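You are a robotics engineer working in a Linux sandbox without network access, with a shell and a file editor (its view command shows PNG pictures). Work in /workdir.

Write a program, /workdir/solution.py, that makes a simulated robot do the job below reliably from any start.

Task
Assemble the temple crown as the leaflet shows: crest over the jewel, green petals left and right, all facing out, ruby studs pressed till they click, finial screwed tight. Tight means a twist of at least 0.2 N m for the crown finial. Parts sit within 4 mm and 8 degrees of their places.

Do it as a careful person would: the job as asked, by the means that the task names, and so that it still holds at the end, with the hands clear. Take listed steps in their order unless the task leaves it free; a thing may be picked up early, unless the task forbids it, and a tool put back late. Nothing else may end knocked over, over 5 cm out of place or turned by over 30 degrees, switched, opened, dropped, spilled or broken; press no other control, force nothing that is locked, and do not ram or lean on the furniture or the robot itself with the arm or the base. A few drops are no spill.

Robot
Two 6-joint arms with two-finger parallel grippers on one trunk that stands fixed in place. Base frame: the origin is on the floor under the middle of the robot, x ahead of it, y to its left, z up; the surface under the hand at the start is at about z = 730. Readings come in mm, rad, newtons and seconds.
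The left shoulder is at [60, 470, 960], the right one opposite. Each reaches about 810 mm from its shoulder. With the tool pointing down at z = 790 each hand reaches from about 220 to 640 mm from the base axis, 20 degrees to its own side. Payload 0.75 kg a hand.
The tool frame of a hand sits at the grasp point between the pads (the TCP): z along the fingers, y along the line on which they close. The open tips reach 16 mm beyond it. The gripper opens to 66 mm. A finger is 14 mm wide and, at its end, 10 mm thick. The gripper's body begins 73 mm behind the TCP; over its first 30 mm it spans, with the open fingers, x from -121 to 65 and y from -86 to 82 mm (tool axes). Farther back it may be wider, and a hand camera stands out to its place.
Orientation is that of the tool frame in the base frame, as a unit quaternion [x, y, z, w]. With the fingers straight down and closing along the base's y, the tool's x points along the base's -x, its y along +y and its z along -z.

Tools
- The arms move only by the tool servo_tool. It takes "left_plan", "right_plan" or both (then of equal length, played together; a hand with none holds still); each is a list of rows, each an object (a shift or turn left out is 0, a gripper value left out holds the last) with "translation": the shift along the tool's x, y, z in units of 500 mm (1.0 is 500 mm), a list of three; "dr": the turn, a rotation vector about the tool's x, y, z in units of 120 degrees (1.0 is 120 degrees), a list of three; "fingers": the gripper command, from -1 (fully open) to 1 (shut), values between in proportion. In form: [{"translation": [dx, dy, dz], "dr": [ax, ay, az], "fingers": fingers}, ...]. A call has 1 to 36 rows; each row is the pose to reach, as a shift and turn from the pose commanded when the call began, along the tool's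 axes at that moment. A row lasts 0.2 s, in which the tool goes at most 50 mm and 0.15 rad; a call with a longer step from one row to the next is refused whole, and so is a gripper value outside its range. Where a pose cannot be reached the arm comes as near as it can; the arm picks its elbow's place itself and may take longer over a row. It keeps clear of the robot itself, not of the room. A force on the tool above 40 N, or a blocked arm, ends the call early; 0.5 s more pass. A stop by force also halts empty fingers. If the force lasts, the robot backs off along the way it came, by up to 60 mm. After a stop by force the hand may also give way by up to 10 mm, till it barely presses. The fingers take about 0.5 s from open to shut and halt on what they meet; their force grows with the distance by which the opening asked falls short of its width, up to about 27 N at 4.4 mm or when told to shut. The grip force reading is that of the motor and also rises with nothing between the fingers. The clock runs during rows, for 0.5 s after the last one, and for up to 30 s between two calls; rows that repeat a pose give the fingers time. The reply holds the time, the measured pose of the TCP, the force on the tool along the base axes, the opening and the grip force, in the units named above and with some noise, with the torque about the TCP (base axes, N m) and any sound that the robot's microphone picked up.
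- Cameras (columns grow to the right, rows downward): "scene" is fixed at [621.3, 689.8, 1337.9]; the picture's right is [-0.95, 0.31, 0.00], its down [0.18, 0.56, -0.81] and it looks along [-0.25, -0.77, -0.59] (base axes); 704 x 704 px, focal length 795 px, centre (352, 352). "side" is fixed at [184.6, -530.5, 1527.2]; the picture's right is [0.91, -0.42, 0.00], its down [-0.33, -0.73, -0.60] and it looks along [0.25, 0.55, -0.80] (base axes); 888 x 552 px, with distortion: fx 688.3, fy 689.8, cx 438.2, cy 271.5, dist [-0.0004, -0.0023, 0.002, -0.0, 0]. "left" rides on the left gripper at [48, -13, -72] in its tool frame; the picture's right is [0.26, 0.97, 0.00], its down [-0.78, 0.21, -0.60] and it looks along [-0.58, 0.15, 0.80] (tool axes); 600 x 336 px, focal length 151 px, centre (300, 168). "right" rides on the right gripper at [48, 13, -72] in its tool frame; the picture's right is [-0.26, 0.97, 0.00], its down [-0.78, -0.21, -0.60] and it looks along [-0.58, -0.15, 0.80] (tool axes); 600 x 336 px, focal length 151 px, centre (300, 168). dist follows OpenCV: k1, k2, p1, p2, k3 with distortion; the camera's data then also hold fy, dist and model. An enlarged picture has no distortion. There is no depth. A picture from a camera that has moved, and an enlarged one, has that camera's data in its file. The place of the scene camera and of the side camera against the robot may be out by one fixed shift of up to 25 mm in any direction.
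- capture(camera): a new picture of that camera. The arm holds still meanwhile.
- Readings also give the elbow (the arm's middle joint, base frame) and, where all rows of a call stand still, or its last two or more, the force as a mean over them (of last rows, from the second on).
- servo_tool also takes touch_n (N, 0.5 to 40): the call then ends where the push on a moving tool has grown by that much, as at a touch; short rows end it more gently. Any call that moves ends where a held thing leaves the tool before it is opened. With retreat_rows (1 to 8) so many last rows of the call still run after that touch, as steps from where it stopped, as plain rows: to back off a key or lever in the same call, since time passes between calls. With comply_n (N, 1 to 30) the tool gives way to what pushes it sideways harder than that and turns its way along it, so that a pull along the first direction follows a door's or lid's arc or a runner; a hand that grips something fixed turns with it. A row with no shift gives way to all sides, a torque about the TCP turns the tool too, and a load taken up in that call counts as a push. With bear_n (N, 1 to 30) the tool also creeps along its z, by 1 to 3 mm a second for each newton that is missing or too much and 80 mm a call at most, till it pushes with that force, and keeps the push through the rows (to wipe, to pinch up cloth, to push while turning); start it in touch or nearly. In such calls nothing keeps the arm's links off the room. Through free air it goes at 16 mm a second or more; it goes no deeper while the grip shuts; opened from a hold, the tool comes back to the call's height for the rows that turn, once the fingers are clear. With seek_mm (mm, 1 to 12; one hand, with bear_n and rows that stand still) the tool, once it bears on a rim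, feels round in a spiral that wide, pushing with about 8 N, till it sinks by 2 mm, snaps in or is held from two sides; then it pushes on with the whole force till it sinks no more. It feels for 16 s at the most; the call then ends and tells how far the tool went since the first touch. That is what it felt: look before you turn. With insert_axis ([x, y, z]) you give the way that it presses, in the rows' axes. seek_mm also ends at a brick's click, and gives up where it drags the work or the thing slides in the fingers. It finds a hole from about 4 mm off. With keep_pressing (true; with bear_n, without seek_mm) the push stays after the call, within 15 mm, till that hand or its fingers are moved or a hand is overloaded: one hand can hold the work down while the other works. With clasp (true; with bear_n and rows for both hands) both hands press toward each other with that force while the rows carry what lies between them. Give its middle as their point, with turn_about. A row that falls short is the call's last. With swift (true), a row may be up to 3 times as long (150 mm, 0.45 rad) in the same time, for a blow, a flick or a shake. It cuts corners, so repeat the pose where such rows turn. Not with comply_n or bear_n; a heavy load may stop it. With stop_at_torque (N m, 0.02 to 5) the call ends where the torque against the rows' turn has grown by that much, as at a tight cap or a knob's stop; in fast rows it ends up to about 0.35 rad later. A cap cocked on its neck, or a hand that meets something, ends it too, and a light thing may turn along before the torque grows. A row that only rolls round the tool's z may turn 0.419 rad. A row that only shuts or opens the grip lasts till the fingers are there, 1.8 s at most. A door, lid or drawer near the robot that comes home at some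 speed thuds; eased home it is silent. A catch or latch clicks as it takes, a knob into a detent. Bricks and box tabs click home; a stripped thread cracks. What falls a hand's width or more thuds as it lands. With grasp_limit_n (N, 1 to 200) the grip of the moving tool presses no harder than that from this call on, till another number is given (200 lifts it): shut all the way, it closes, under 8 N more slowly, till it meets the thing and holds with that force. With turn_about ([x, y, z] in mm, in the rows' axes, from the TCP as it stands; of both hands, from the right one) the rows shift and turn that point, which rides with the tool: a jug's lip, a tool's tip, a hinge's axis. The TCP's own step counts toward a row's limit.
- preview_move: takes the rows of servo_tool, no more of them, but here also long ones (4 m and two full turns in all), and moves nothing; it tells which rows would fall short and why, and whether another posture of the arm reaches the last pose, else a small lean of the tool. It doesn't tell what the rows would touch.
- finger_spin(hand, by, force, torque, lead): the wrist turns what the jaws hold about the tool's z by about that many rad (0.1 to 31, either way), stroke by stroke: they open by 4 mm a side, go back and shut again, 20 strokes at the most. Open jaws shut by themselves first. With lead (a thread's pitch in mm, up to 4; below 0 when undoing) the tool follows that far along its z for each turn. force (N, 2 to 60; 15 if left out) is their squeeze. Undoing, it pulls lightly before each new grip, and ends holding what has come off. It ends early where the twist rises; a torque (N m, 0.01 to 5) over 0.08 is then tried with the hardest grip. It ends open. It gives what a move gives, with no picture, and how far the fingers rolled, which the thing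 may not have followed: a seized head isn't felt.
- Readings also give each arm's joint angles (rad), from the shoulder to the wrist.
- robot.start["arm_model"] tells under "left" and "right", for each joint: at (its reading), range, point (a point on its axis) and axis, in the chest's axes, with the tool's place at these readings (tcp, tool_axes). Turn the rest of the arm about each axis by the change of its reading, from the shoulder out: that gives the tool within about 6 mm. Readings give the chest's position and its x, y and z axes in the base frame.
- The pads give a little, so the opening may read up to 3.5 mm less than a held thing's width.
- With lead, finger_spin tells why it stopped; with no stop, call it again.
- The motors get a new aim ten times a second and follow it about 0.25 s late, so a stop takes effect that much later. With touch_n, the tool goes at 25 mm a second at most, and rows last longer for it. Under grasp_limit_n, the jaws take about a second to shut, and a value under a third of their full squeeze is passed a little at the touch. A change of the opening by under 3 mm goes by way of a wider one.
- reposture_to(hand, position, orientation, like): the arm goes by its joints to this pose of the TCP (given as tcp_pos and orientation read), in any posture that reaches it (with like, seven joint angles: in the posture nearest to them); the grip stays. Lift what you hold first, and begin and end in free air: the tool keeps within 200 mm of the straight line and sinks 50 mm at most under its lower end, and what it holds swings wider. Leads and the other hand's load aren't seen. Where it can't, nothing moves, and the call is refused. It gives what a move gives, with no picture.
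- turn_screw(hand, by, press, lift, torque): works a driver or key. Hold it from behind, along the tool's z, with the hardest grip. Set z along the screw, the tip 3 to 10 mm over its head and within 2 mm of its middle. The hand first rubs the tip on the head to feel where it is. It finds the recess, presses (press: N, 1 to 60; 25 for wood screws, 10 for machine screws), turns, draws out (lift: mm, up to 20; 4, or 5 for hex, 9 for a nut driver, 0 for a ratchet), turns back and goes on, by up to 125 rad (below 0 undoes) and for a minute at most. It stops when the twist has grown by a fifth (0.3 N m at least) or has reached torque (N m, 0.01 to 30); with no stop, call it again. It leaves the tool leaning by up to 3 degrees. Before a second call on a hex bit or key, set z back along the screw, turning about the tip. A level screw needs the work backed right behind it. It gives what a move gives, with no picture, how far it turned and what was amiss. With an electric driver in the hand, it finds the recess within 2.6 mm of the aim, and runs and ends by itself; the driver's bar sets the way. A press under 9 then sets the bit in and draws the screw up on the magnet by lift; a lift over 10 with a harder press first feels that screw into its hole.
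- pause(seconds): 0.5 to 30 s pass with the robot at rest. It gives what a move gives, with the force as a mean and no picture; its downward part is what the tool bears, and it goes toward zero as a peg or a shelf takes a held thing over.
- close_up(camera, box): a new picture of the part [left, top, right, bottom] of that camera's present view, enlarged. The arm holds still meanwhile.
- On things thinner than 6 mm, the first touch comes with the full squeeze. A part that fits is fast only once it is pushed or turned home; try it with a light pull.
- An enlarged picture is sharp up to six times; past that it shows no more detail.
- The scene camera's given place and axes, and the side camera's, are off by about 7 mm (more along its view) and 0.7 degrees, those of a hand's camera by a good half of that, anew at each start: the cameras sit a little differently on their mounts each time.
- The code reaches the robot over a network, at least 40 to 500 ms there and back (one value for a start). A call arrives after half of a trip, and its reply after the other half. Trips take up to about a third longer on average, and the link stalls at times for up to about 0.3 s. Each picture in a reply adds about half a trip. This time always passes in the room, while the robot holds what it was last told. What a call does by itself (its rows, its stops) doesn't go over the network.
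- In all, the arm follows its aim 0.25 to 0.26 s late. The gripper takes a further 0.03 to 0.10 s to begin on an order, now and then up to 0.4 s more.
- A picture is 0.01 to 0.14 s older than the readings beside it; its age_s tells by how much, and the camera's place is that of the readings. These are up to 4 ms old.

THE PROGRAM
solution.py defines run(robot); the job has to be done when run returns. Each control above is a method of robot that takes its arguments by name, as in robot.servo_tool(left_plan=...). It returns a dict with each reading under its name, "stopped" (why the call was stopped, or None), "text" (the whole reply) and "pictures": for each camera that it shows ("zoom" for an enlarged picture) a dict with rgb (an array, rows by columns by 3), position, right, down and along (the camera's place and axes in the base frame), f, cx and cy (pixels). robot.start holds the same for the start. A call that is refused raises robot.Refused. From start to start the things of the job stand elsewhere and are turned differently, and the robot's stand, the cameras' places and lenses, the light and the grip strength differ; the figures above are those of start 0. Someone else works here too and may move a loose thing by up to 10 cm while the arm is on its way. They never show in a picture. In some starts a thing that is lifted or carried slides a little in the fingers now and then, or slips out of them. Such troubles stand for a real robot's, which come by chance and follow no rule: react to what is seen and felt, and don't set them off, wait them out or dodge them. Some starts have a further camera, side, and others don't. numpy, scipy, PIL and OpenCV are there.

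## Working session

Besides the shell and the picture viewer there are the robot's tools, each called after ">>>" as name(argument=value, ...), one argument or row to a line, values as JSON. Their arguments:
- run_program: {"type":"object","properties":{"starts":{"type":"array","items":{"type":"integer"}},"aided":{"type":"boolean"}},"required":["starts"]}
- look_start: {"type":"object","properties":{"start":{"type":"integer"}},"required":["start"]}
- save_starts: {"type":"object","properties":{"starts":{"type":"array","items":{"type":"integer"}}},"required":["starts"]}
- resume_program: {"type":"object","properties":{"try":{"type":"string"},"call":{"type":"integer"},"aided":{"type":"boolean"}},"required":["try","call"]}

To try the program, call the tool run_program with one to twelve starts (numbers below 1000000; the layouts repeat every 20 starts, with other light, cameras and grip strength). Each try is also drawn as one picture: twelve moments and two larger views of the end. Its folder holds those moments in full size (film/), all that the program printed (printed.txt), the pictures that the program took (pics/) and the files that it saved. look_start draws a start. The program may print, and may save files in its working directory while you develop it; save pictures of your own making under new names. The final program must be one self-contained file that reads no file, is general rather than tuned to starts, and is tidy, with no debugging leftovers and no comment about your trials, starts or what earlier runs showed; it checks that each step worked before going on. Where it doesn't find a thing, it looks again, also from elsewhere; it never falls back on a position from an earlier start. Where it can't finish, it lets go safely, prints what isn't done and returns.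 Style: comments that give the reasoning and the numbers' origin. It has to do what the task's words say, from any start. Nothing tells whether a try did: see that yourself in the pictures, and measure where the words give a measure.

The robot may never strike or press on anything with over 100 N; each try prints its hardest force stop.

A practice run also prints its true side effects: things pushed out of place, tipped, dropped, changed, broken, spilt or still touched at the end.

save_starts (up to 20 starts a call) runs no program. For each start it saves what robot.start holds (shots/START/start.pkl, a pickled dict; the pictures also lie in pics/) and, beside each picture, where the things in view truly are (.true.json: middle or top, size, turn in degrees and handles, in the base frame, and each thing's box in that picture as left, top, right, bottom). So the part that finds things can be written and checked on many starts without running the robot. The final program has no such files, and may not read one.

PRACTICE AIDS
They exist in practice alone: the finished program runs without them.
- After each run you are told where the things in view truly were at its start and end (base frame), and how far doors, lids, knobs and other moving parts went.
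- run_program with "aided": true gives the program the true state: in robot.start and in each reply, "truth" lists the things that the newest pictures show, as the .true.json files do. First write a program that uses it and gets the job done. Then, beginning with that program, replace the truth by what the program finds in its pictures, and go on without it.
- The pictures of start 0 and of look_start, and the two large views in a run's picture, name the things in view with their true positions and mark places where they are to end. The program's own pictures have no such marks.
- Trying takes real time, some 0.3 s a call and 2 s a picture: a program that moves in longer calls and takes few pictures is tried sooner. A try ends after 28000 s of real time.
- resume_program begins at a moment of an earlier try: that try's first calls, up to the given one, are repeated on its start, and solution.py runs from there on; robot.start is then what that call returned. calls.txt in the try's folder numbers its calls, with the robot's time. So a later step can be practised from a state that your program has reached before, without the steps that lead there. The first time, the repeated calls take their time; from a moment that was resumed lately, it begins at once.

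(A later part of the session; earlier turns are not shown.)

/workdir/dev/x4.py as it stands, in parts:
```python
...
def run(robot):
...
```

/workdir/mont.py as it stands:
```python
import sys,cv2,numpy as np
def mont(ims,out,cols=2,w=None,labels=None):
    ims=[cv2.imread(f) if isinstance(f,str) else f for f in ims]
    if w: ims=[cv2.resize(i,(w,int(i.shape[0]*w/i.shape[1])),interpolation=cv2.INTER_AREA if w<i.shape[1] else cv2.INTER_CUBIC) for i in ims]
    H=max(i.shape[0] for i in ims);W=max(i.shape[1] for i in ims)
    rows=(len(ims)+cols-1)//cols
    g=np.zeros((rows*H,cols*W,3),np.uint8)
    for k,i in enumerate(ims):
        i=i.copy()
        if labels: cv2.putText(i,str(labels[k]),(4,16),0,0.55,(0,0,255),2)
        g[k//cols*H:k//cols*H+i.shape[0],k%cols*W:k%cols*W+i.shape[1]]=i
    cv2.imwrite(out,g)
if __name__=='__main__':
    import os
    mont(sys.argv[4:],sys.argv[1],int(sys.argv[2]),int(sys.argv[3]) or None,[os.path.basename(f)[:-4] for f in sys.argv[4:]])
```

>>> run_program(
  starts=[0,19,1],
  aided=true,
)

```text
start 0: the program crashed; ended at 116 s after 87 calls; force stops 1, the hardest at 46 N; side effects: tc crest is still touched; picture: runs/011_start0/film.png
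truly, at the start (base frame, mm): red petal middle [342.0, -176.0, 780.0], turned -90.0 degrees; green petal middle [342.0, -246.0, 780.0], turned -90.0 degrees; red petal middle [342.0, -316.0, 780.0], turned -90.0 degrees; red petal middle [412.0, -176.0, 780.0], turned -90.0 degrees; red petal middle [412.0, -246.0, 780.0], turned -90.0 degrees; green petal middle [412.0, -316.0, 780.0], turned -90.0 degrees; gold crest middle [492.0, -186.0, 791.0], turned -90.0 degrees; halo middle [567.0, -301.0, 828.0], turned -90.0 degrees; wide tier middle [447.0, 105.0, 773.0], turned -7.0 degrees; round tier middle [314.0, 336.0, 761.0], turned 153.0 degrees; beaded ring middle [535.0, 222.0, 751.0], turned 102.0 degrees; small tier middle [493.0, 327.0, 758.0], turned 6.0 degrees; ruby stud middle [522.0, 24.0, 760.0], turned -90.0 degrees; ruby stud middle [522.0, -26.0, 760.0], turned -90.0 degrees; ruby stud middle [522.0, -76.0, 760.0], turned -90.0 degrees; ruby stud middle [572.0, 24.0, 760.0], turned -90.0 degrees
truly, at the end (base frame, mm): red petal middle [342.0, -176.0, 780.0], turned -90.0 degrees; green petal middle [342.0, -246.0, 780.0], turned -90.0 degrees; red petal middle [342.0, -316.0, 780.0], turned -90.0 degrees; red petal middle [412.0, -176.0, 780.0], turned -90.0 degrees; red petal middle [412.0, -246.0, 780.0], turned -90.0 degrees; green petal middle [412.0, -316.0, 780.0], turned -90.0 degrees; gold crest middle [345.0, -28.0, 809.0], turned -91.0 degrees; halo middle [567.0, -301.0, 828.0], turned -90.0 degrees; wide tier middle [447.0, 105.0, 773.0], turned -7.0 degrees; round tier middle [314.0, 336.0, 761.0], turned 153.0 degrees; beaded ring middle [535.0, 222.0, 751.0], turned 102.0 degrees; small tier middle [493.0, 327.0, 758.0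], turned 5.0 degrees; ruby stud middle [522.0, 24.0, 760.0], turned -90.0 degrees; ruby stud middle [522.0, -26.0, 760.0], turned -90.0 degrees; ruby stud middle [522.0, -76.0, 760.0], turned -90.0 degrees; ruby stud middle [572.0, 24.0, 760.0], turned -90.0 degrees
Traceback (most recent call last):
  File "solution.py", line 1333, in run
    carry(J,k,Place(b,slot(a),15)); checkpoint(J)
    ~~~~~^^^^^^^^^^^^^^^^^^^^^^^^^
  File "solution.py", line 1317, in carry
    take(J,J.arms[i],t,g,a.turn[i,g]); put(J,J.arms[i],t,b.place,b.turn[i,g])
    ~~~~^^^^^^^^^^^^^^^^^^^^^^^^^^^^^
  File "solution.py", line 1251, in take
    A.glide(shifted(T,up*Z),8); A.settle(shifted(T,up*Z),1.5,TIP*Z,3)
                                ~~~~~~~~^^^^^^^^^^^^^^^^^^^^^^^^^^^^^
  File "solution.py", line 750, in settle
    self.follow([goal])
    ~~~~~~~~~~~^^^^^^^^
  File "solution.py", line 700, in follow
    self.take(self.robot.servo_tool(**{self.side + "_plan": plan}, **options))
              ~~~~~~~~~~~~~~~~~~~~~^^^^^^^^^^^^^^^^^^^^^^^^^^^^^^^^^^^^^^^^^^
  File "solution.py", line 1149, in g
    r=f(**a); s.n+=1; s.last=r
Refused: row 1 steps farther than a row can; nothing moved

start 19: the program crashed; ended at 135 s after 88 calls; force stops 1, the hardest at 41 N; side effects: tc crest is still touched; picture: runs/011_start19/film.png
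truly, at the start (base frame, mm): red petal middle [342.0, -176.0, 780.0], turned -90.0 degrees; green petal middle [342.0, -246.0, 780.0], turned -90.0 degrees; red petal middle [342.0, -316.0, 780.0], turned -90.0 degrees; red petal middle [412.0, -176.0, 780.0], turned -90.0 degrees; red petal middle [412.0, -246.0, 780.0], turned -90.0 degrees; green petal middle [412.0, -316.0, 780.0], turned -90.0 degrees; gold crest middle [492.0, -186.0, 791.0], turned -90.0 degrees; halo middle [567.0, -301.0, 828.0], turned -90.0 degrees; wide tier middle [344.0, 129.0, 773.0], turned 10.0 degrees; round tier middle [326.0, 244.0, 761.0], turned -88.0 degrees; beaded ring middle [447.0, 161.0, 751.0], turned 43.0 degrees; small tier middle [531.0, 160.0, 758.0], turned -16.0 degrees; ruby stud middle [522.0, 24.0, 760.0], turned -90.0 degrees; ruby stud middle [522.0, -26.0, 760.0], turned -90.0 degrees; ruby stud middle [522.0, -76.0, 760.0], turned -90.0 degrees; ruby stud middle [572.0, 24.0, 760.0], turned -90.0 degrees
truly, at the end (base frame, mm): red petal middle [342.0, -176.0, 780.0], turned -90.0 degrees; green petal middle [342.0, -246.0, 780.0], turned -90.0 degrees; red petal middle [342.0, -316.0, 780.0], turned -90.0 degrees; red petal middle [412.0, -176.0, 780.0], turned -90.0 degrees; red petal middle [412.0, -246.0, 780.0], turned -90.0 degrees; green petal middle [412.0, -316.0, 780.0], turned -90.0 degrees; gold crest middle [344.0, -31.0, 809.0], turned -90.0 degrees; halo middle [567.0, -301.0, 828.0], turned -90.0 degrees; wide tier middle [344.0, 129.0, 773.0], turned 10.0 degrees; round tier middle [326.0, 244.0, 761.0], turned -88.0 degrees; beaded ring middle [447.0, 161.0, 751.0], turned 43.0 degrees; small tier middle [531.0, 160.0, 758.0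], turned -16.0 degrees; ruby stud middle [522.0, 24.0, 760.0], turned -90.0 degrees; ruby stud middle [522.0, -26.0, 760.0], turned -90.0 degrees; ruby stud middle [522.0, -76.0, 760.0], turned -90.0 degrees; ruby stud middle [572.0, 24.0, 760.0], turned -90.0 degrees
Traceback (most recent call last):
  File "solution.py", line 1333, in run
    carry(J,k,Place(b,slot(a),15)); checkpoint(J)
    ~~~~~^^^^^^^^^^^^^^^^^^^^^^^^^
  File "solution.py", line 1317, in carry
    take(J,J.arms[i],t,g,a.turn[i,g]); put(J,J.arms[i],t,b.place,b.turn[i,g])
    ~~~~^^^^^^^^^^^^^^^^^^^^^^^^^^^^^
  File "solution.py", line 1251, in take
    A.glide(shifted(T,up*Z),8); A.settle(shifted(T,up*Z),1.5,TIP*Z,3)
                                ~~~~~~~~^^^^^^^^^^^^^^^^^^^^^^^^^^^^^
  File "solution.py", line 750, in settle
    self.follow([goal])
    ~~~~~~~~~~~^^^^^^^^
  File "solution.py", line 700, in follow
    self.take(self.robot.servo_tool(**{self.side + "_plan": plan}, **options))
              ~~~~~~~~~~~~~~~~~~~~~^^^^^^^^^^^^^^^^^^^^^^^^^^^^^^^^^^^^^^^^^^
  File "solution.py", line 1149, in g
    r=f(**a); s.n+=1; s.last=r
Refused: row 1 steps farther than a row can; nothing moved

start 1: the program crashed; ended at 1194 s after 818 calls; force stops 16, the hardest at 55 N; side effects: tc band is still touched; tc stone3 is still touched; picture: runs/011_start1/film.png
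truly, at the start (base frame, mm): red petal middle [292.0, -126.0, 780.0], turned -90.0 degrees; green petal middle [292.0, -196.0, 780.0], turned -90.0 degrees; red petal middle [292.0, -266.0, 780.0], turned -90.0 degrees; red petal middle [362.0, -126.0, 780.0], turned -90.0 degrees; red petal middle [362.0, -196.0, 780.0], turned -90.0 degrees; green petal middle [362.0, -266.0, 780.0], turned -90.0 degrees; gold crest middle [442.0, -136.0, 791.0], turned -90.0 degrees; halo middle [517.0, -251.0, 828.0], turned -90.0 degrees; wide tier middle [347.0, 150.0, 773.0], turned 173.0 degrees; round tier middle [412.0, 263.0, 761.0], turned 126.0 degrees; beaded ring middle [491.0, 304.0, 751.0], turned -68.0 degrees; small tier middle [429.0, 443.0, 743.0], turned -76.0 degrees; ruby stud middle [472.0, 74.0, 760.0], turned -90.0 degrees; ruby stud middle [472.0, 24.0, 760.0], turned -90.0 degrees; ruby stud middle [472.0, -26.0, 760.0], turned -90.0 degrees; ruby stud middle [522.0, 74.0, 760.0], turned -90.0 degrees
truly, at the end (base frame, mm): red petal middle [396.0, 129.0, 796.0], turned 143.0 degrees; green petal middle [344.0, -65.0, 747.0], turned 1.0 degrees; red petal middle [332.0, 46.0, 796.0], turned -37.0 degrees; red petal middle [323.0, 119.0, 796.0], turned -127.0 degrees; red petal middle [405.0, 56.0, 796.0], turned 53.0 degrees; green petal middle [358.0, 55.0, 783.0], turned -171.0 degrees; gold crest middle [313.0, 80.0, 807.0], turned -82.0 degrees; halo middle [517.0, -252.0, 828.0], turned -90.0 degrees; wide tier middle [346.0, 195.0, 773.0], turned 172.0 degrees; round tier middle [412.0, 262.0, 761.0], turned 127.0 degrees; beaded ring middle [491.0, 303.0, 751.0], turned -68.0 degrees; small tier middle [429.0, 443.0, 743.0], turned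 -76.0 degrees; ruby stud middle [329.0, 11.0, 751.0], turned -71.0 degrees; ruby stud middle [386.0, 79.0, 787.0], turned -40.0 degrees; ruby stud middle [344.0, -6.0, 755.0], turned -49.0 degrees; ruby stud middle [357.0, 43.0, 868.0], turned -138.0 degrees
Traceback (most recent call last):
  File "solution.py", line 1335, in run
    for p in STUD_HOLES: carry(J,STUD,Place(w,pose(p),7)); checkpoint(J)
                         ~~~~~^^^^^^^^^^^^^^^^^^^^^^^^^^^
  File "solution.py", line 1317, in carry
    take(J,J.arms[i],t,g,a.turn[i,g]); put(J,J.arms[i],t,b.place,b.turn[i,g])
                                       ~~~^^^^^^^^^^^^^^^^^^^^^^^^^^^^^^^^^^^
  File "solution.py", line 1285, in put
    A.settle(shifted(E,(place.depth+3)*Z),0.8,tip,5); P('  over',A.miss(shifted(E,(place.depth+3)*Z),tip),gap(E,A.tool)[3:]/DEG)
    ~~~~~~~~^^^^^^^^^^^^^^^^^^^^^^^^^^^^^^^^^^^^^^^^
  File "solution.py", line 750, in settle
    self.follow([goal])
    ~~~~~~~~~~~^^^^^^^^
  File "solution.py", line 700, in follow
    self.take(self.robot.servo_tool(**{self.side + "_plan": plan}, **options))
              ~~~~~~~~~~~~~~~~~~~~~^^^^^^^^^^^^^^^^^^^^^^^^^^^^^^^^^^^^^^^^^^
  File "solution.py", line 1149, in g
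    r=f(**a); s.n+=1; s.last=r
Refused: row 1 steps farther than a row can; nothing moved
```

```bash
cd /workdir; cut -c1-220 runs/011_start0/log.txt | head -70; echo; cut -c1-200 runs/011_start19/log.txt | sed -n '/over \[/,$p' | head -24
```

```text
[37 55] origin [392. -26. 745.] dict_keys(['scene', 'side']) [array([ -0.01,   0.  ,  -0.01,   0.03,   0.  ,  -0.03,  -4.99, -10.11,  -1.61,  -0.  ,  -0.  ,  -0.01,  -2.31,  -5.91,  -3.42,   0.  ,   0.  ,   0.  ]), array
[37 55] checkpoint 37 calibrated
[37 55] == crest [ 100. -160.   20.] -> [-52.   0.  36.] R 2.2 lean -23
[40 62]   fit hover 186 0.93 [ 0.25  0.07 -0.82] [ 0.11 -0.2   0.74]
[44 65]   fit near 227 0.85 [-0.11  0.44 -1.31] [0.63 0.12 0.12]
[45 67]   down [1.92 0.48 2.7 ]
[49 70]   settled [0.51 1.69 2.1 ]
[50 71]   shut 2.9 27.3 moved [ 0.49 -0.21 -0.17]
[52 73]   lifted 2.9 19.947801289638875 F [-0.6, 0.4, -3.5]
[60 81]   fit crown 139 0.93 [-0.2  -0.13  0.12] [-0.11 -0.11 -0.02]
[60 81]   fit held 109 0.95 [-0.25  0.93  0.2 ] [ 0.14  0.36 -0.75]
[60 81]   fit crown 270 0.75 [-0.14 -0.61 -0.5 ] [ 0.31 -0.13 -0.3 ]
[60 81]   fit held 198 0.91 [ 0.15  0.17 -0.3 ] [-1.61  0.67  0.14]
[60 81]   fit crown all 381 0.75 [ 0.01  0.03 -0.03] [ 0.11 -0.05  0.14]
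[60 81]   base [ 0.01  0.03 -0.03] [ 0.11 -0.05  0.14]
[60 81]   fit held all 275 0.84 [ 0.13  0.13 -0.28] [-2.18  0.78  0.24]
[60 81]   truth [([338.0, -25.0, 831.0], -90.0, 1)] model [-54.2    0.67  85.54]
[60 81] checkpoint 60 over crest
[65 86]   over [ 0.31 -0.17 -0.74] [-0.07  0.04 -0.24]
[66 87]     z 15 [ 2.01  1.33 17.89] [ 0.34 -0.41 -0.1 ] F [1.2, 0.7, 1.5]
[67 87]     z 12 [ 1.63  1.92 15.78] [ 0.34 -0.41 -0.11] F [-0.1, -0.3, 0.3]
[68 88]     z 9 [ 0.19  0.84 12.37] [ 0.08 -0.03 -0.03] F [-0.1, -0.1, 2.1]
[69 89]     z 6 [ 0.53  0.72 12.18] [ 0.06 -0.24  0.17] F [-0.8, -2.4, 6.5]
[70 90]     z 3 [ 1.03  1.03 11.4 ] [ 0.3  -0.16  0.09] F [-1.3, -3.1, 8.5]
[71 90]     z 0 [0.77 1.11 4.25] [ 0.12 -0.14 -0.09] F [0.4, 0.6, 2.2]
[72 91]     z -3 [0.63 0.98 0.61] [ 0.03 -0.08 -0.08] F [0.0, -0.1, 1.6]
[73 92]     z -6 [0.85 1.25 0.03] [ 0.1  -0.16 -0.1 ] F [-0.5, -3.2, 7.3]
[74 93]     z -9 [1.33 2.   0.06] [ 0.25 -0.2   0.05] F [-3.3, -3.6, 9.4]
[75 94]     z -12 [1.98 3.52 0.14] [ 0.58 -0.34 -0.07] F [-2.4, -5.2, 12.2]
[76 95]   eased [ 1.52  3.52 -0.09] F [-0.5, 0.5, -3.1]
[80 99]   fit after 84 0.98 [-1.96  0.44 -0.04] [-0.11  2.58 -2.37]
[80 99]   truth [([341.0, -23.0, 807.0], -90.0, 0)] model [-52.04  -0.22  62.42]
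[80 99] checkpoint 80 
[80 99] == red petal [ -50. -150.   20.] -> [36.66 36.81 36.07] L inf lean -45
[84 112]   fit hover 0 0.0 [0. 0. 0.] [0. 0. 0.]
[86 116]    !! servo_tool stopped in row 1 (left hand): the force on the tool passed its limit at 46 N (the readings are from after the stop); the commanded pose is now the measured one ['stops so far: 1, the hardest at 

[65 96]   over [-0.68  0.4  -1.09] [-0.03  0.08 -0.03]
[66 97]     z 15 [-0.82 -0.62 15.72] [-0.05  0.1  -0.09] F [0.7, 0.6, 0.2]
[67 98]     z 12 [-0.04  0.33 13.95] [ 0.13 -0.04 -0.19] F [0.3, 1.1, 2.4]
[68 100]     z 9 [ 0.36  0.38 10.68] [ 0.06 -0.08 -0.34] F [-1.0, 0.7, 2.0]
[69 101]     z 6 [0.49 0.49 7.78] [ 0.07 -0.07 -0.32] F [-0.2, 0.1, 1.8]
[70 102]     z 3 [-0.11 -0.09  4.49] [ 0.07 -0.05 -0.29] F [-0.2, 0.9, 1.6]
[71 103]     z 0 [ 0.24 -0.19  2.58] [ 0.08 -0.04 -0.27] F [0.8, 0.4, 1.2]
[72 104]     z -3 [0.36 0.23 0.7 ] [ 0.16 -0.12 -0.27] F [0.3, -0.2, 3.3]
[73 105]     z -6 [0.69 0.61 0.58] [ 0.41 -0.02 -0.33] F [0.0, -1.1, 10.0]
[74 106]     z -9 [0.87 1.29 0.27] [ 0.56 -0.05 -0.17] F [-2.2, -3.4, 10.6]
[75 107]     z -12 [1.11 2.   0.17] [ 0.74 -0.03 -0.25] F [-3.7, -5.6, 14.6]
[76 109]   eased [0.71 0.6  0.47] F [-0.5, 1.7, -3.4]
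[80 113]   fit after 116 0.94 [-0.28 -0.87 -0.94] [ 0.49  0.4  -1.44]
[80 113]   truth [([340.0, -27.0, 807.0], -90.0, 0)] model [-51.94   0.15  62.55]
[80 113] checkpoint 80 
[80 113] == red petal [ -50. -150.   20.] -> [36.83 37.07 36.27] L inf lean -45
[85 131]   fit hover 86 0.98 [ 0.07 -0.41  0.36] [ 0.01 -0.16  0.35]
[87 135]    !! servo_tool stopped in row 1 (left hand): the force on the tool passed its limit at 41 N (the readings are from after the stop); the commanded pose is now the measured one ['stops so far
```

```bash
cd /workdir; grep -E '==|!!|base \[|eased|after|shut|lifted|over \[' runs/011_start1/log.txt | cut -c1-170 | head -90
```

```text
[37 67] == crest [ 100. -160.   20.] -> [-52.   0.  36.] R 2.2 lean -23
[50 89]   shut 3.1 29.9 moved [-0.52  1.   -0.02]
[52 92]   lifted 3.1 21.425065076222353 F [0.9, -1.2, -3.2]
[60 101]   base [0.15 0.41 0.19] [ 0.1  -0.05  0.03]
[65 109]   over [-0.28  2.72  2.76] [0.58 0.01 0.1 ]
[75 121]   over [ 0.52 -0.99  0.23] [-0.32  0.11 -0.05]
[86 135]   eased [ 0.59 -0.74 -0.08] F [-1.0, 1.0, -2.6]
[90 140]   fit after 101 0.9 [-0.    0.16 -0.9 ] [ 0.71  0.33 -0.63]
[90 140] == red petal [ -50. -150.   20.] -> [ -50. -150.   20.] R -0.3 lean 0
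[99 158]   shut 2.7 30.0 moved [-0.01 -0.2  -0.7 ]
[101 161]   lifted 2.7 20.18627370896806 F [0.6, 0.8, -2.8]
[114 181]   over [ 0.1  -0.82 -0.88] [ 0.02 -0.06  0.07]
[125 196]   eased [0.53 2.24 0.1 ] F [-0.3, 0.4, -2.3]
[129 200]   fit after 156 0.85 [-0.29  0.89 -0.61] [0.63 0.35 0.65]
[129 200] == red petal [ -50. -150.   20.] -> [36.86 37.14 36.29] L 2.9 lean 23
[141 223]   shut 2.8 29.9 moved [ 0.93  0.8  -2.37]
[143 226]   lifted 2.8 14.756559018930574 F [0.5, -0.4, -4.0]
[151 235]   base [0.04 0.35 0.29] [ 0.09 -0.05  0.08]
[156 243]   over [-0.28 -0.08  0.07] [-0.14  0.05 -0.06]
[167 257]   eased [ 3.88 -2.17  0.99] F [0.3, -0.2, -2.7]
[171 262]   fit after 144 0.85 [ 1.45 -0.98 -0.88] [ 0.6   0.42 -0.32]
[171 262] == red petal [  20. -150.   20.] -> [-36.81  37.01  36.32] L 1.4 lean 30
[185 282]   shut 2.9 29.6 moved [-1.2  -1.59  1.87]
[187 285]   lifted 2.9 19.44281926569414 F [0.1, -0.8, -3.0]
[195 296]   base [ 1.17 -0.65  0.28] [ 0.09 -0.05  0.14]
[200 303]   over [-1.82  0.55  1.22] [ 0.14  0.21 -0.11]
[211 317]   eased [ 0.82 -0.74 -1.46] F [-0.7, 0.4, 0.4]
[215 322]   fit after 121 0.81 [ 0.11 -0.61 -1.39] [-0.92  0.12 -0.12]
[215 322] == red petal [  20. -220.   20.] -> [ 38.   -37.38  36.26] R 1.5 lean 30
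[228 346]   shut 2.8 30.1 moved [ 0.1   0.07 -0.26]
[230 349]   lifted 2.8 20.81484712119729 F [-0.2, 0.2, -3.1]
[239 361]   base [ 1.32 -0.44  0.03] [ 0.04  0.02 -0.24]
[244 369]   over [-1.21 -1.05 -2.48] [-0.05  0.08 -0.15]
[255 383]   eased [1.37 2.28 0.13] F [0.5, 1.9, -3.4]
[259 388]   fit after 142 0.91 [ 1.66  1.09 -0.86] [ 0.38 -1.08 -0.17]
[259 388] == red petal [ -50. -290.   20.] -> [-35.59 -37.09  36.01] R 2.3 lean 23
[272 409]   shut 3.0 30.1 moved [0.19 0.29 0.  ]
[274 412]   lifted 2.8 23.254752835228615 F [0.3, 0.0, -3.7]
[281 420]   base [ 1.9   0.21 -0.17] [ 0.06 -0.02  0.02]
[286 428]   over [0.54 1.29 1.85] [ 0.19 -0.06  0.02]
[297 442]   eased [0.26 1.22 0.29] F [-0.6, -3.3, -3.1]
[301 447]   fit after 122 0.95 [-0.3   0.86 -0.7 ] [0.88 1.34 0.36]
[301 447] == green petal [  20. -290.   20.] -> [ 1.86 52.17 35.88] R 1.3 lean 30
[309 464]   shut 2.8 30.2 moved [-0.9   0.1  -0.79]
[311 467]   lifted 2.8 23.219631404217353 F [-0.5, 0.3, -3.4]
[320 480]   base [ 1.83 -0.35 -0.16] [ 0.07 -0.01  0.03]
[325 489]   over [ 0.29  0.41 -0.45] [0.07 0.13 0.2 ]
[333 498]   over [ 0.44 -0.52  0.25] [-0.11  0.12  0.02]
[343 511]   over [-0.83 -2.28 -2.69] [-0.48  0.23  0.05]
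[353 523]   over [-0.68 -1.16  1.73] [-0.1   0.12  0.04]
[363 536]   over [0.38 3.41 3.98] [ 0.49 -0.25  0.4 ]
[373 548]   over [-0.31  0.4   1.47] [0.11 0.02 0.11]
[378 554]   eased [ 1.49  0.5  18.59] F [-1.7, -4.7, -0.2]
[382 560]   fit after 33 0.19 [0.29 0.36 0.54] [ 0.52 -0.03  0.19]
[382 560] == green petal [ -50. -220.   20.] -> [  1.85 -52.39  35.78] R 0.6 lean -30
[396 582]   shut 3.1 29.7 moved [0.08 1.41 0.92]
[398 585]   lifted 3.1 25.56949211134264 F [0.0, -0.2, -3.4]
[406 595]   base [ 1.81 -1.36 -0.23] [ 0.05 -0.03  0.33]
[410 602]   over [ 0.54 -0.35 -0.34] [-0.03  0.02 -0.09]
[428 624]   eased [  1.71   1.58 -21.12] F [0.3, 1.0, -1.7]
[432 630]   fit after 38 0.7 [-1.53  0.18 -0.68] [ 1.61 -0.43  0.13]
[432 630] == wide tier [  5. 126.   0.] -> [ 1.79 -1.39 35.77] L 0.5 lean 30
[447 659]    !! servo_tool stopped in row 1 (left hand): the force on the tool passed its limit at 40 N (the readings are from after the stop); the commanded pose is now 
[447 659]   shut 26.8 0.4 moved [  1.16   5.7  -10.13]
[449 661]    !! servo_tool None ['stops so far: 1, the hardest at 40 N']
[449 661]   lifted 0.0 -2.7267466682202155 F [2.6, -1.7, -3.2]
[450 663]    !! servo_tool None ['stops so far: 1, the hardest at 40 N']
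[451 670]    !! servo_tool None ['stops so far: 1, the hardest at 40 N']
[453 673]    !! servo_tool None ['stops so far: 1, the hardest at 40 N']
[454 674]    !! servo_tool None ['stops so far: 1, the hardest at 40 N']
[455 675]    !! servo_tool None ['stops so far: 1, the hardest at 40 N']
[458 675]   base [ 1.91 -1.14 -0.2 ] [ 0.04 -0.03 -0.83]
[459 679]    !! servo_tool None ['stops so far: 1, the hardest at 40 N']
[460 680]    !! servo_tool None ['stops so far: 1, the hardest at 40 N']
[461 682]    !! servo_tool None ['stops so far: 1, the hardest at 40 N']
[462 683]    !! servo_tool None ['stops so far: 1, the hardest at 40 N']
[463 684]    !! servo_tool None ['stops so far: 1, the hardest at 40 N']
[463 684]   over [ 0.74  0.32 -0.11] [ 0.18 -0.08  0.04]
[464 685]    !! servo_tool None ['stops so far: 1, the hardest at 40 N']
[465 686]    !! servo_tool None ['stops so far: 1, the hardest at 40 N']
[466 688]    !! servo_tool None ['stops so far: 1, the hardest at 40 N']
[467 689]    !! servo_tool None ['stops so far: 1, the hardest at 40 N']
[468 690]    !! servo_tool None ['stops so far: 1, the hardest at 40 N']
[469 691]    !! servo_tool None ['stops so far: 1, the hardest at 40 N']
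[470 693]    !! servo_tool None ['stops so far: 1, the hardest at 40 N']
[471 695]    !! servo_tool None ['stops so far: 1, the hardest at 40 N']
[472 697]    !! servo_tool None ['stops so far: 1, the hardest at 40 N']
[473 698]    !! servo_tool None ['stops so far: 1, the hardest at 40 N']
[474 700]    !! servo_tool None ['stops so far: 1, the hardest at 40 N']
[475 702]    !! servo_tool None ['stops so far: 1, the hardest at 40 N']
```

View /workdir/runs/011_start1/film.png

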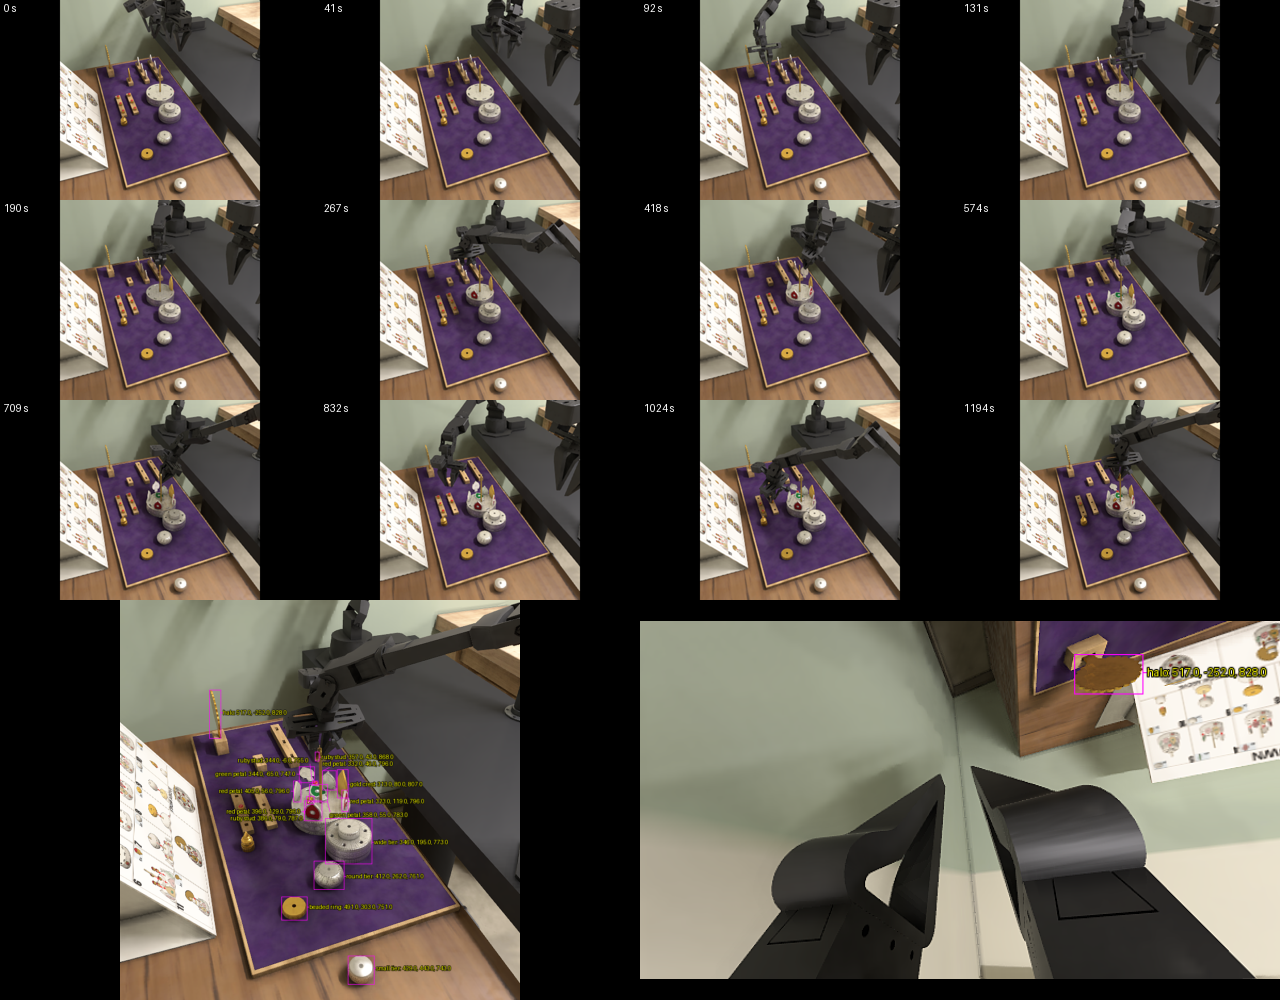

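```bash
cd /workdir; awk '/^\[(30[0-9]|31[0-9]|32[0-9]) /' runs/011_start1/log.txt | cut -c1-260; ls runs/011_start1/ | grep png | sed -n '38,56p' | tr '\n' ' '; sed -n '311,318p' runs/011_start1/calls.txt | cut -c1-200
```

```text
[301 447]   fit after 122 0.95 [-0.3   0.86 -0.7 ] [0.88 1.34 0.36]
[301 447]   truth [([381.0, 61.0, 796.0], 135.0, 0), ([307.0, -12.0, 796.0], -45.0, 0), ([307.0, 61.0, 796.0], -135.0, 0), ([380.0, -12.0, 796.0], 45.0, 0)] model [-34.88 -36.63  51.27]
[301 447] checkpoint 301 
[301 447] == green petal [  20. -290.   20.] -> [ 1.86 52.17 35.88] R 1.3 lean 30
[304 456]   fit hover 148 0.69 [ 0.22 -0.05  0.64] [ 0.72 -0.47 -0.46]
[307 460]   fit near 135 0.67 [0.17 0.48 0.08] [ 0.39 -0.   -0.75]
[308 463]   down [0.48 0.42 0.42]
[308 463]   settled [0.48 0.42 0.42]
[309 464]   shut 2.8 30.2 moved [-0.9   0.1  -0.79]
[311 467]   lifted 2.8 23.219631404217353 F [-0.5, 0.3, -3.4]
[320 480]   fit crown 56 0.08 [ 0.64 -0.83  1.  ] [-0.47 -0.98  0.1 ]
[320 480]   fit held 28 0.21 [ 0.17 -0.37  0.4 ] [-0.52 -0.13 -1.02]
[320 480]   fit crown 83 0.1 [-0.52  0.43  0.36] [0.54 0.56 0.1 ]
[320 480]   fit held 109 0.67 [0.41 0.08 1.05] [-2.71  0.42 -0.37]
[320 480]   fit crown 30 0.05 [-0.9  -0.42 -0.03] [-0.01 -0.06 -1.27]
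[320 480]   fit held 94 0.82 [ 0.15 -0.55  0.54] [-1.83 -0.62  0.56]
[320 480]   fit crown all 122 0.06 [-0.07 -0.56  0.02] [0.   0.01 0.01]
[320 480]   base [ 1.83 -0.35 -0.16] [ 0.07 -0.01  0.03]
[320 480]   fit held all 219 0.54 [ 0.15 -0.62  0.37] [-1.39 -0.06 -0.2 ]
[320 480]   truth [([292.0, -196.0, 780.0], -90.0, 0), ([344.0, 73.0, 815.0], 180.0, 1)] model [ 1.42 50.02 69.83]
[320 480] checkpoint 320 over green petal
[325 489]   over [ 0.29  0.41 -0.45] [0.07 0.13 0.2 ]
[326 490]     z 15 [ 0.15  1.54 17.05] [0.3  0.13 0.27] F [1.1, 3.1, 1.3]
[327 491]     z 12 [-0.09  1.33 14.88] [ 0.31 -0.08  0.31] F [1.2, 5.1, 5.2]
[328 492]     z 9 [-0.08  1.43 14.88] [ 0.31 -0.08  0.3 ] F [-0.9, -0.5, 4.4]
[329 494]     z 6 [ 0.28  2.71 14.82] [ 0.64 -0.2   0.41] F [0.0, 0.0, 4.6]
p0273_shut.png p0281_over0.png p0281_over1.png p0281_over2.png p0301_after.png p0304_hover.png p0307_near.png p0310_shut.png p0320_over0.png p0320_over1.png p0320_over2.png p0382_after.png p0385_hover.png p0390_near.png p0397_shut.png p0406_over0.png p0406_over1.png p0406_over2.png p0432_after.png 311 466.9 s servo_tool
312 468.4 s servo_tool
313 476.2 s servo_tool
314 476.6 s close_up
315 478.3 s servo_tool
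316 479.4 s servo_tool
317 480.4 s servo_tool
318 480.9 s close_up
```

```bash
cd /workdir/runs/011_start1; ls pics | tail -n +1 | awk -F_ '{print $1}' | uniq | tr '\n' ' ' | cut -c1-600; echo; python3 ../../mont.py ../../v/a.png 4 480 p0281_over0.png p0281_over1.png p0281_over2.png p0301_after.png p0304_hover.png p0320_over0.png p0320_over1.png p0320_over2.png pics/303_zoom.png pics/314_zoom.png
```

```text
000 004 005 008 009 011 012 015 016 019 020 025 026 028 030 032 033 036 037 040 041 044 045 046 047 050 051 056 064 070 073 074 075 111 114 115 118 123 128 131 132 133 156 160 161 166 171 174 178 180 181 202 205 206 211 219 223 227 228 250 254 255 260 265 270 274 275 276 297 300 301 306 312 317 319 320 321 342 344 345 348 352 356 360 361 362 427 429 430 436 443 447 450 451 452 479 483 484 489 496 500 505 506 507 546 548 549 554 559 563 566 567 568 613 617 618 623 630 633 636 637 638 678 680 681 687 691 696 698 699 700 744 747 748 753 761 765 768 769 823 825 826 831 838 842 846 847 848 
[ WARN:0@0.074] global loadsave.cpp:275 findDecoder imread_('pics/303_zoom.png'): can't open/read file: check file path/integrity
[ WARN:0@0.074] global loadsave.cpp:275 findDecoder imread_('pics/314_zoom.png'): can't open/read file: check file path/integrity
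Traceback (most recent call last):
  File "/workdir/runs/011_start1/../../mont.py", line 15, in <module>
    mont(sys.argv[4:],sys.argv[1],int(sys.argv[2]),int(sys.argv[3]) or None,[os.path.basename(f)[:-4] for f in sys.argv[4:]])
    ~~~~^^^^^^^^^^^^^^^^^^^^^^^^^^^^^^^^^^^^^^^^^^^^^^^^^^^^^^^^^^^^^^^^^^^^^^^^^^^^^^^^^^^^^^^^^^^^^^^^^^^^^^^^^^^^^^^^^^^^^
  File "/workdir/runs/011_start1/../../mont.py", line 4, in mont
    if w: ims=[cv2.resize(i,(w,int(i.shape[0]*w/i.shape[1])),interpolation=cv2.INTER_AREA if w<i.shape[1] else cv2.INTER_CUBIC) for i in ims]
                                   ^^^^^^^
AttributeError: 'NoneType' object has no attribute 'shape'
```

View /workdir/v/a.png

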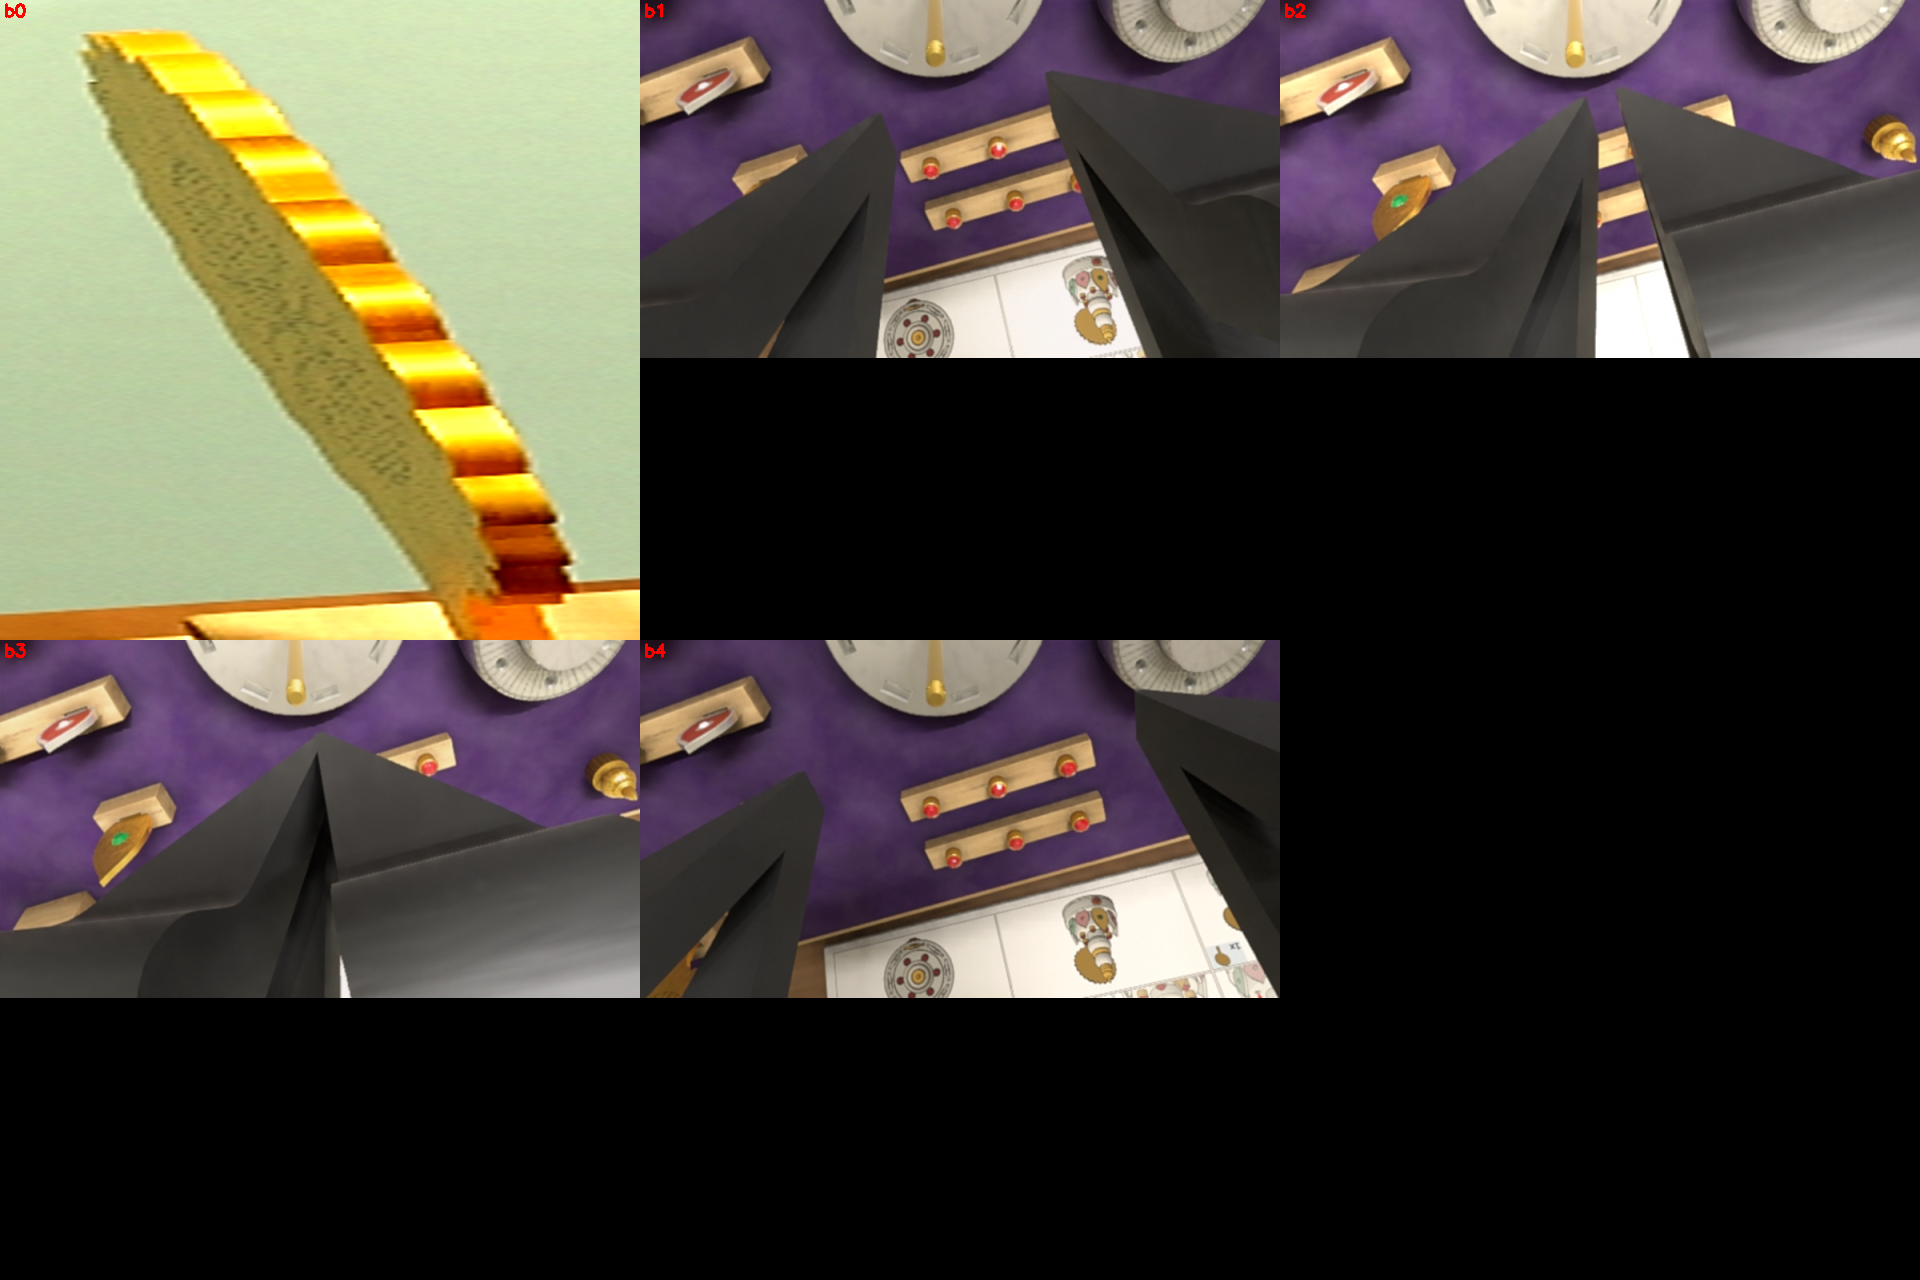

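```bash
cd /workdir/runs/011_start1; python3 - <<'P'
import cv2,glob,numpy as np
fs=sorted(glob.glob('pics/*_zoom.png'))
def idx(n):
    a=cv2.imread(n)
    for i,f in enumerate(fs):
        b=cv2.imread(f)
        if a.shape==b.shape and np.abs(a.astype(int)-b).mean()<0.5: return i
i,j=idx('p0301_after.png'),idx('p0320_over2.png')
print(fs[i:j+1])
import subprocess
subprocess.run(['python3','../../mont.py','../../v/a.png','3','520']+fs[i:j+1])
P
```

```text
['pics/342_zoom.png', 'pics/344_zoom.png', 'pics/345_zoom.png', 'pics/348_zoom.png', 'pics/352_zoom.png', 'pics/356_zoom.png', 'pics/360_zoom.png', 'pics/361_zoom.png', 'pics/362_zoom.png']
```

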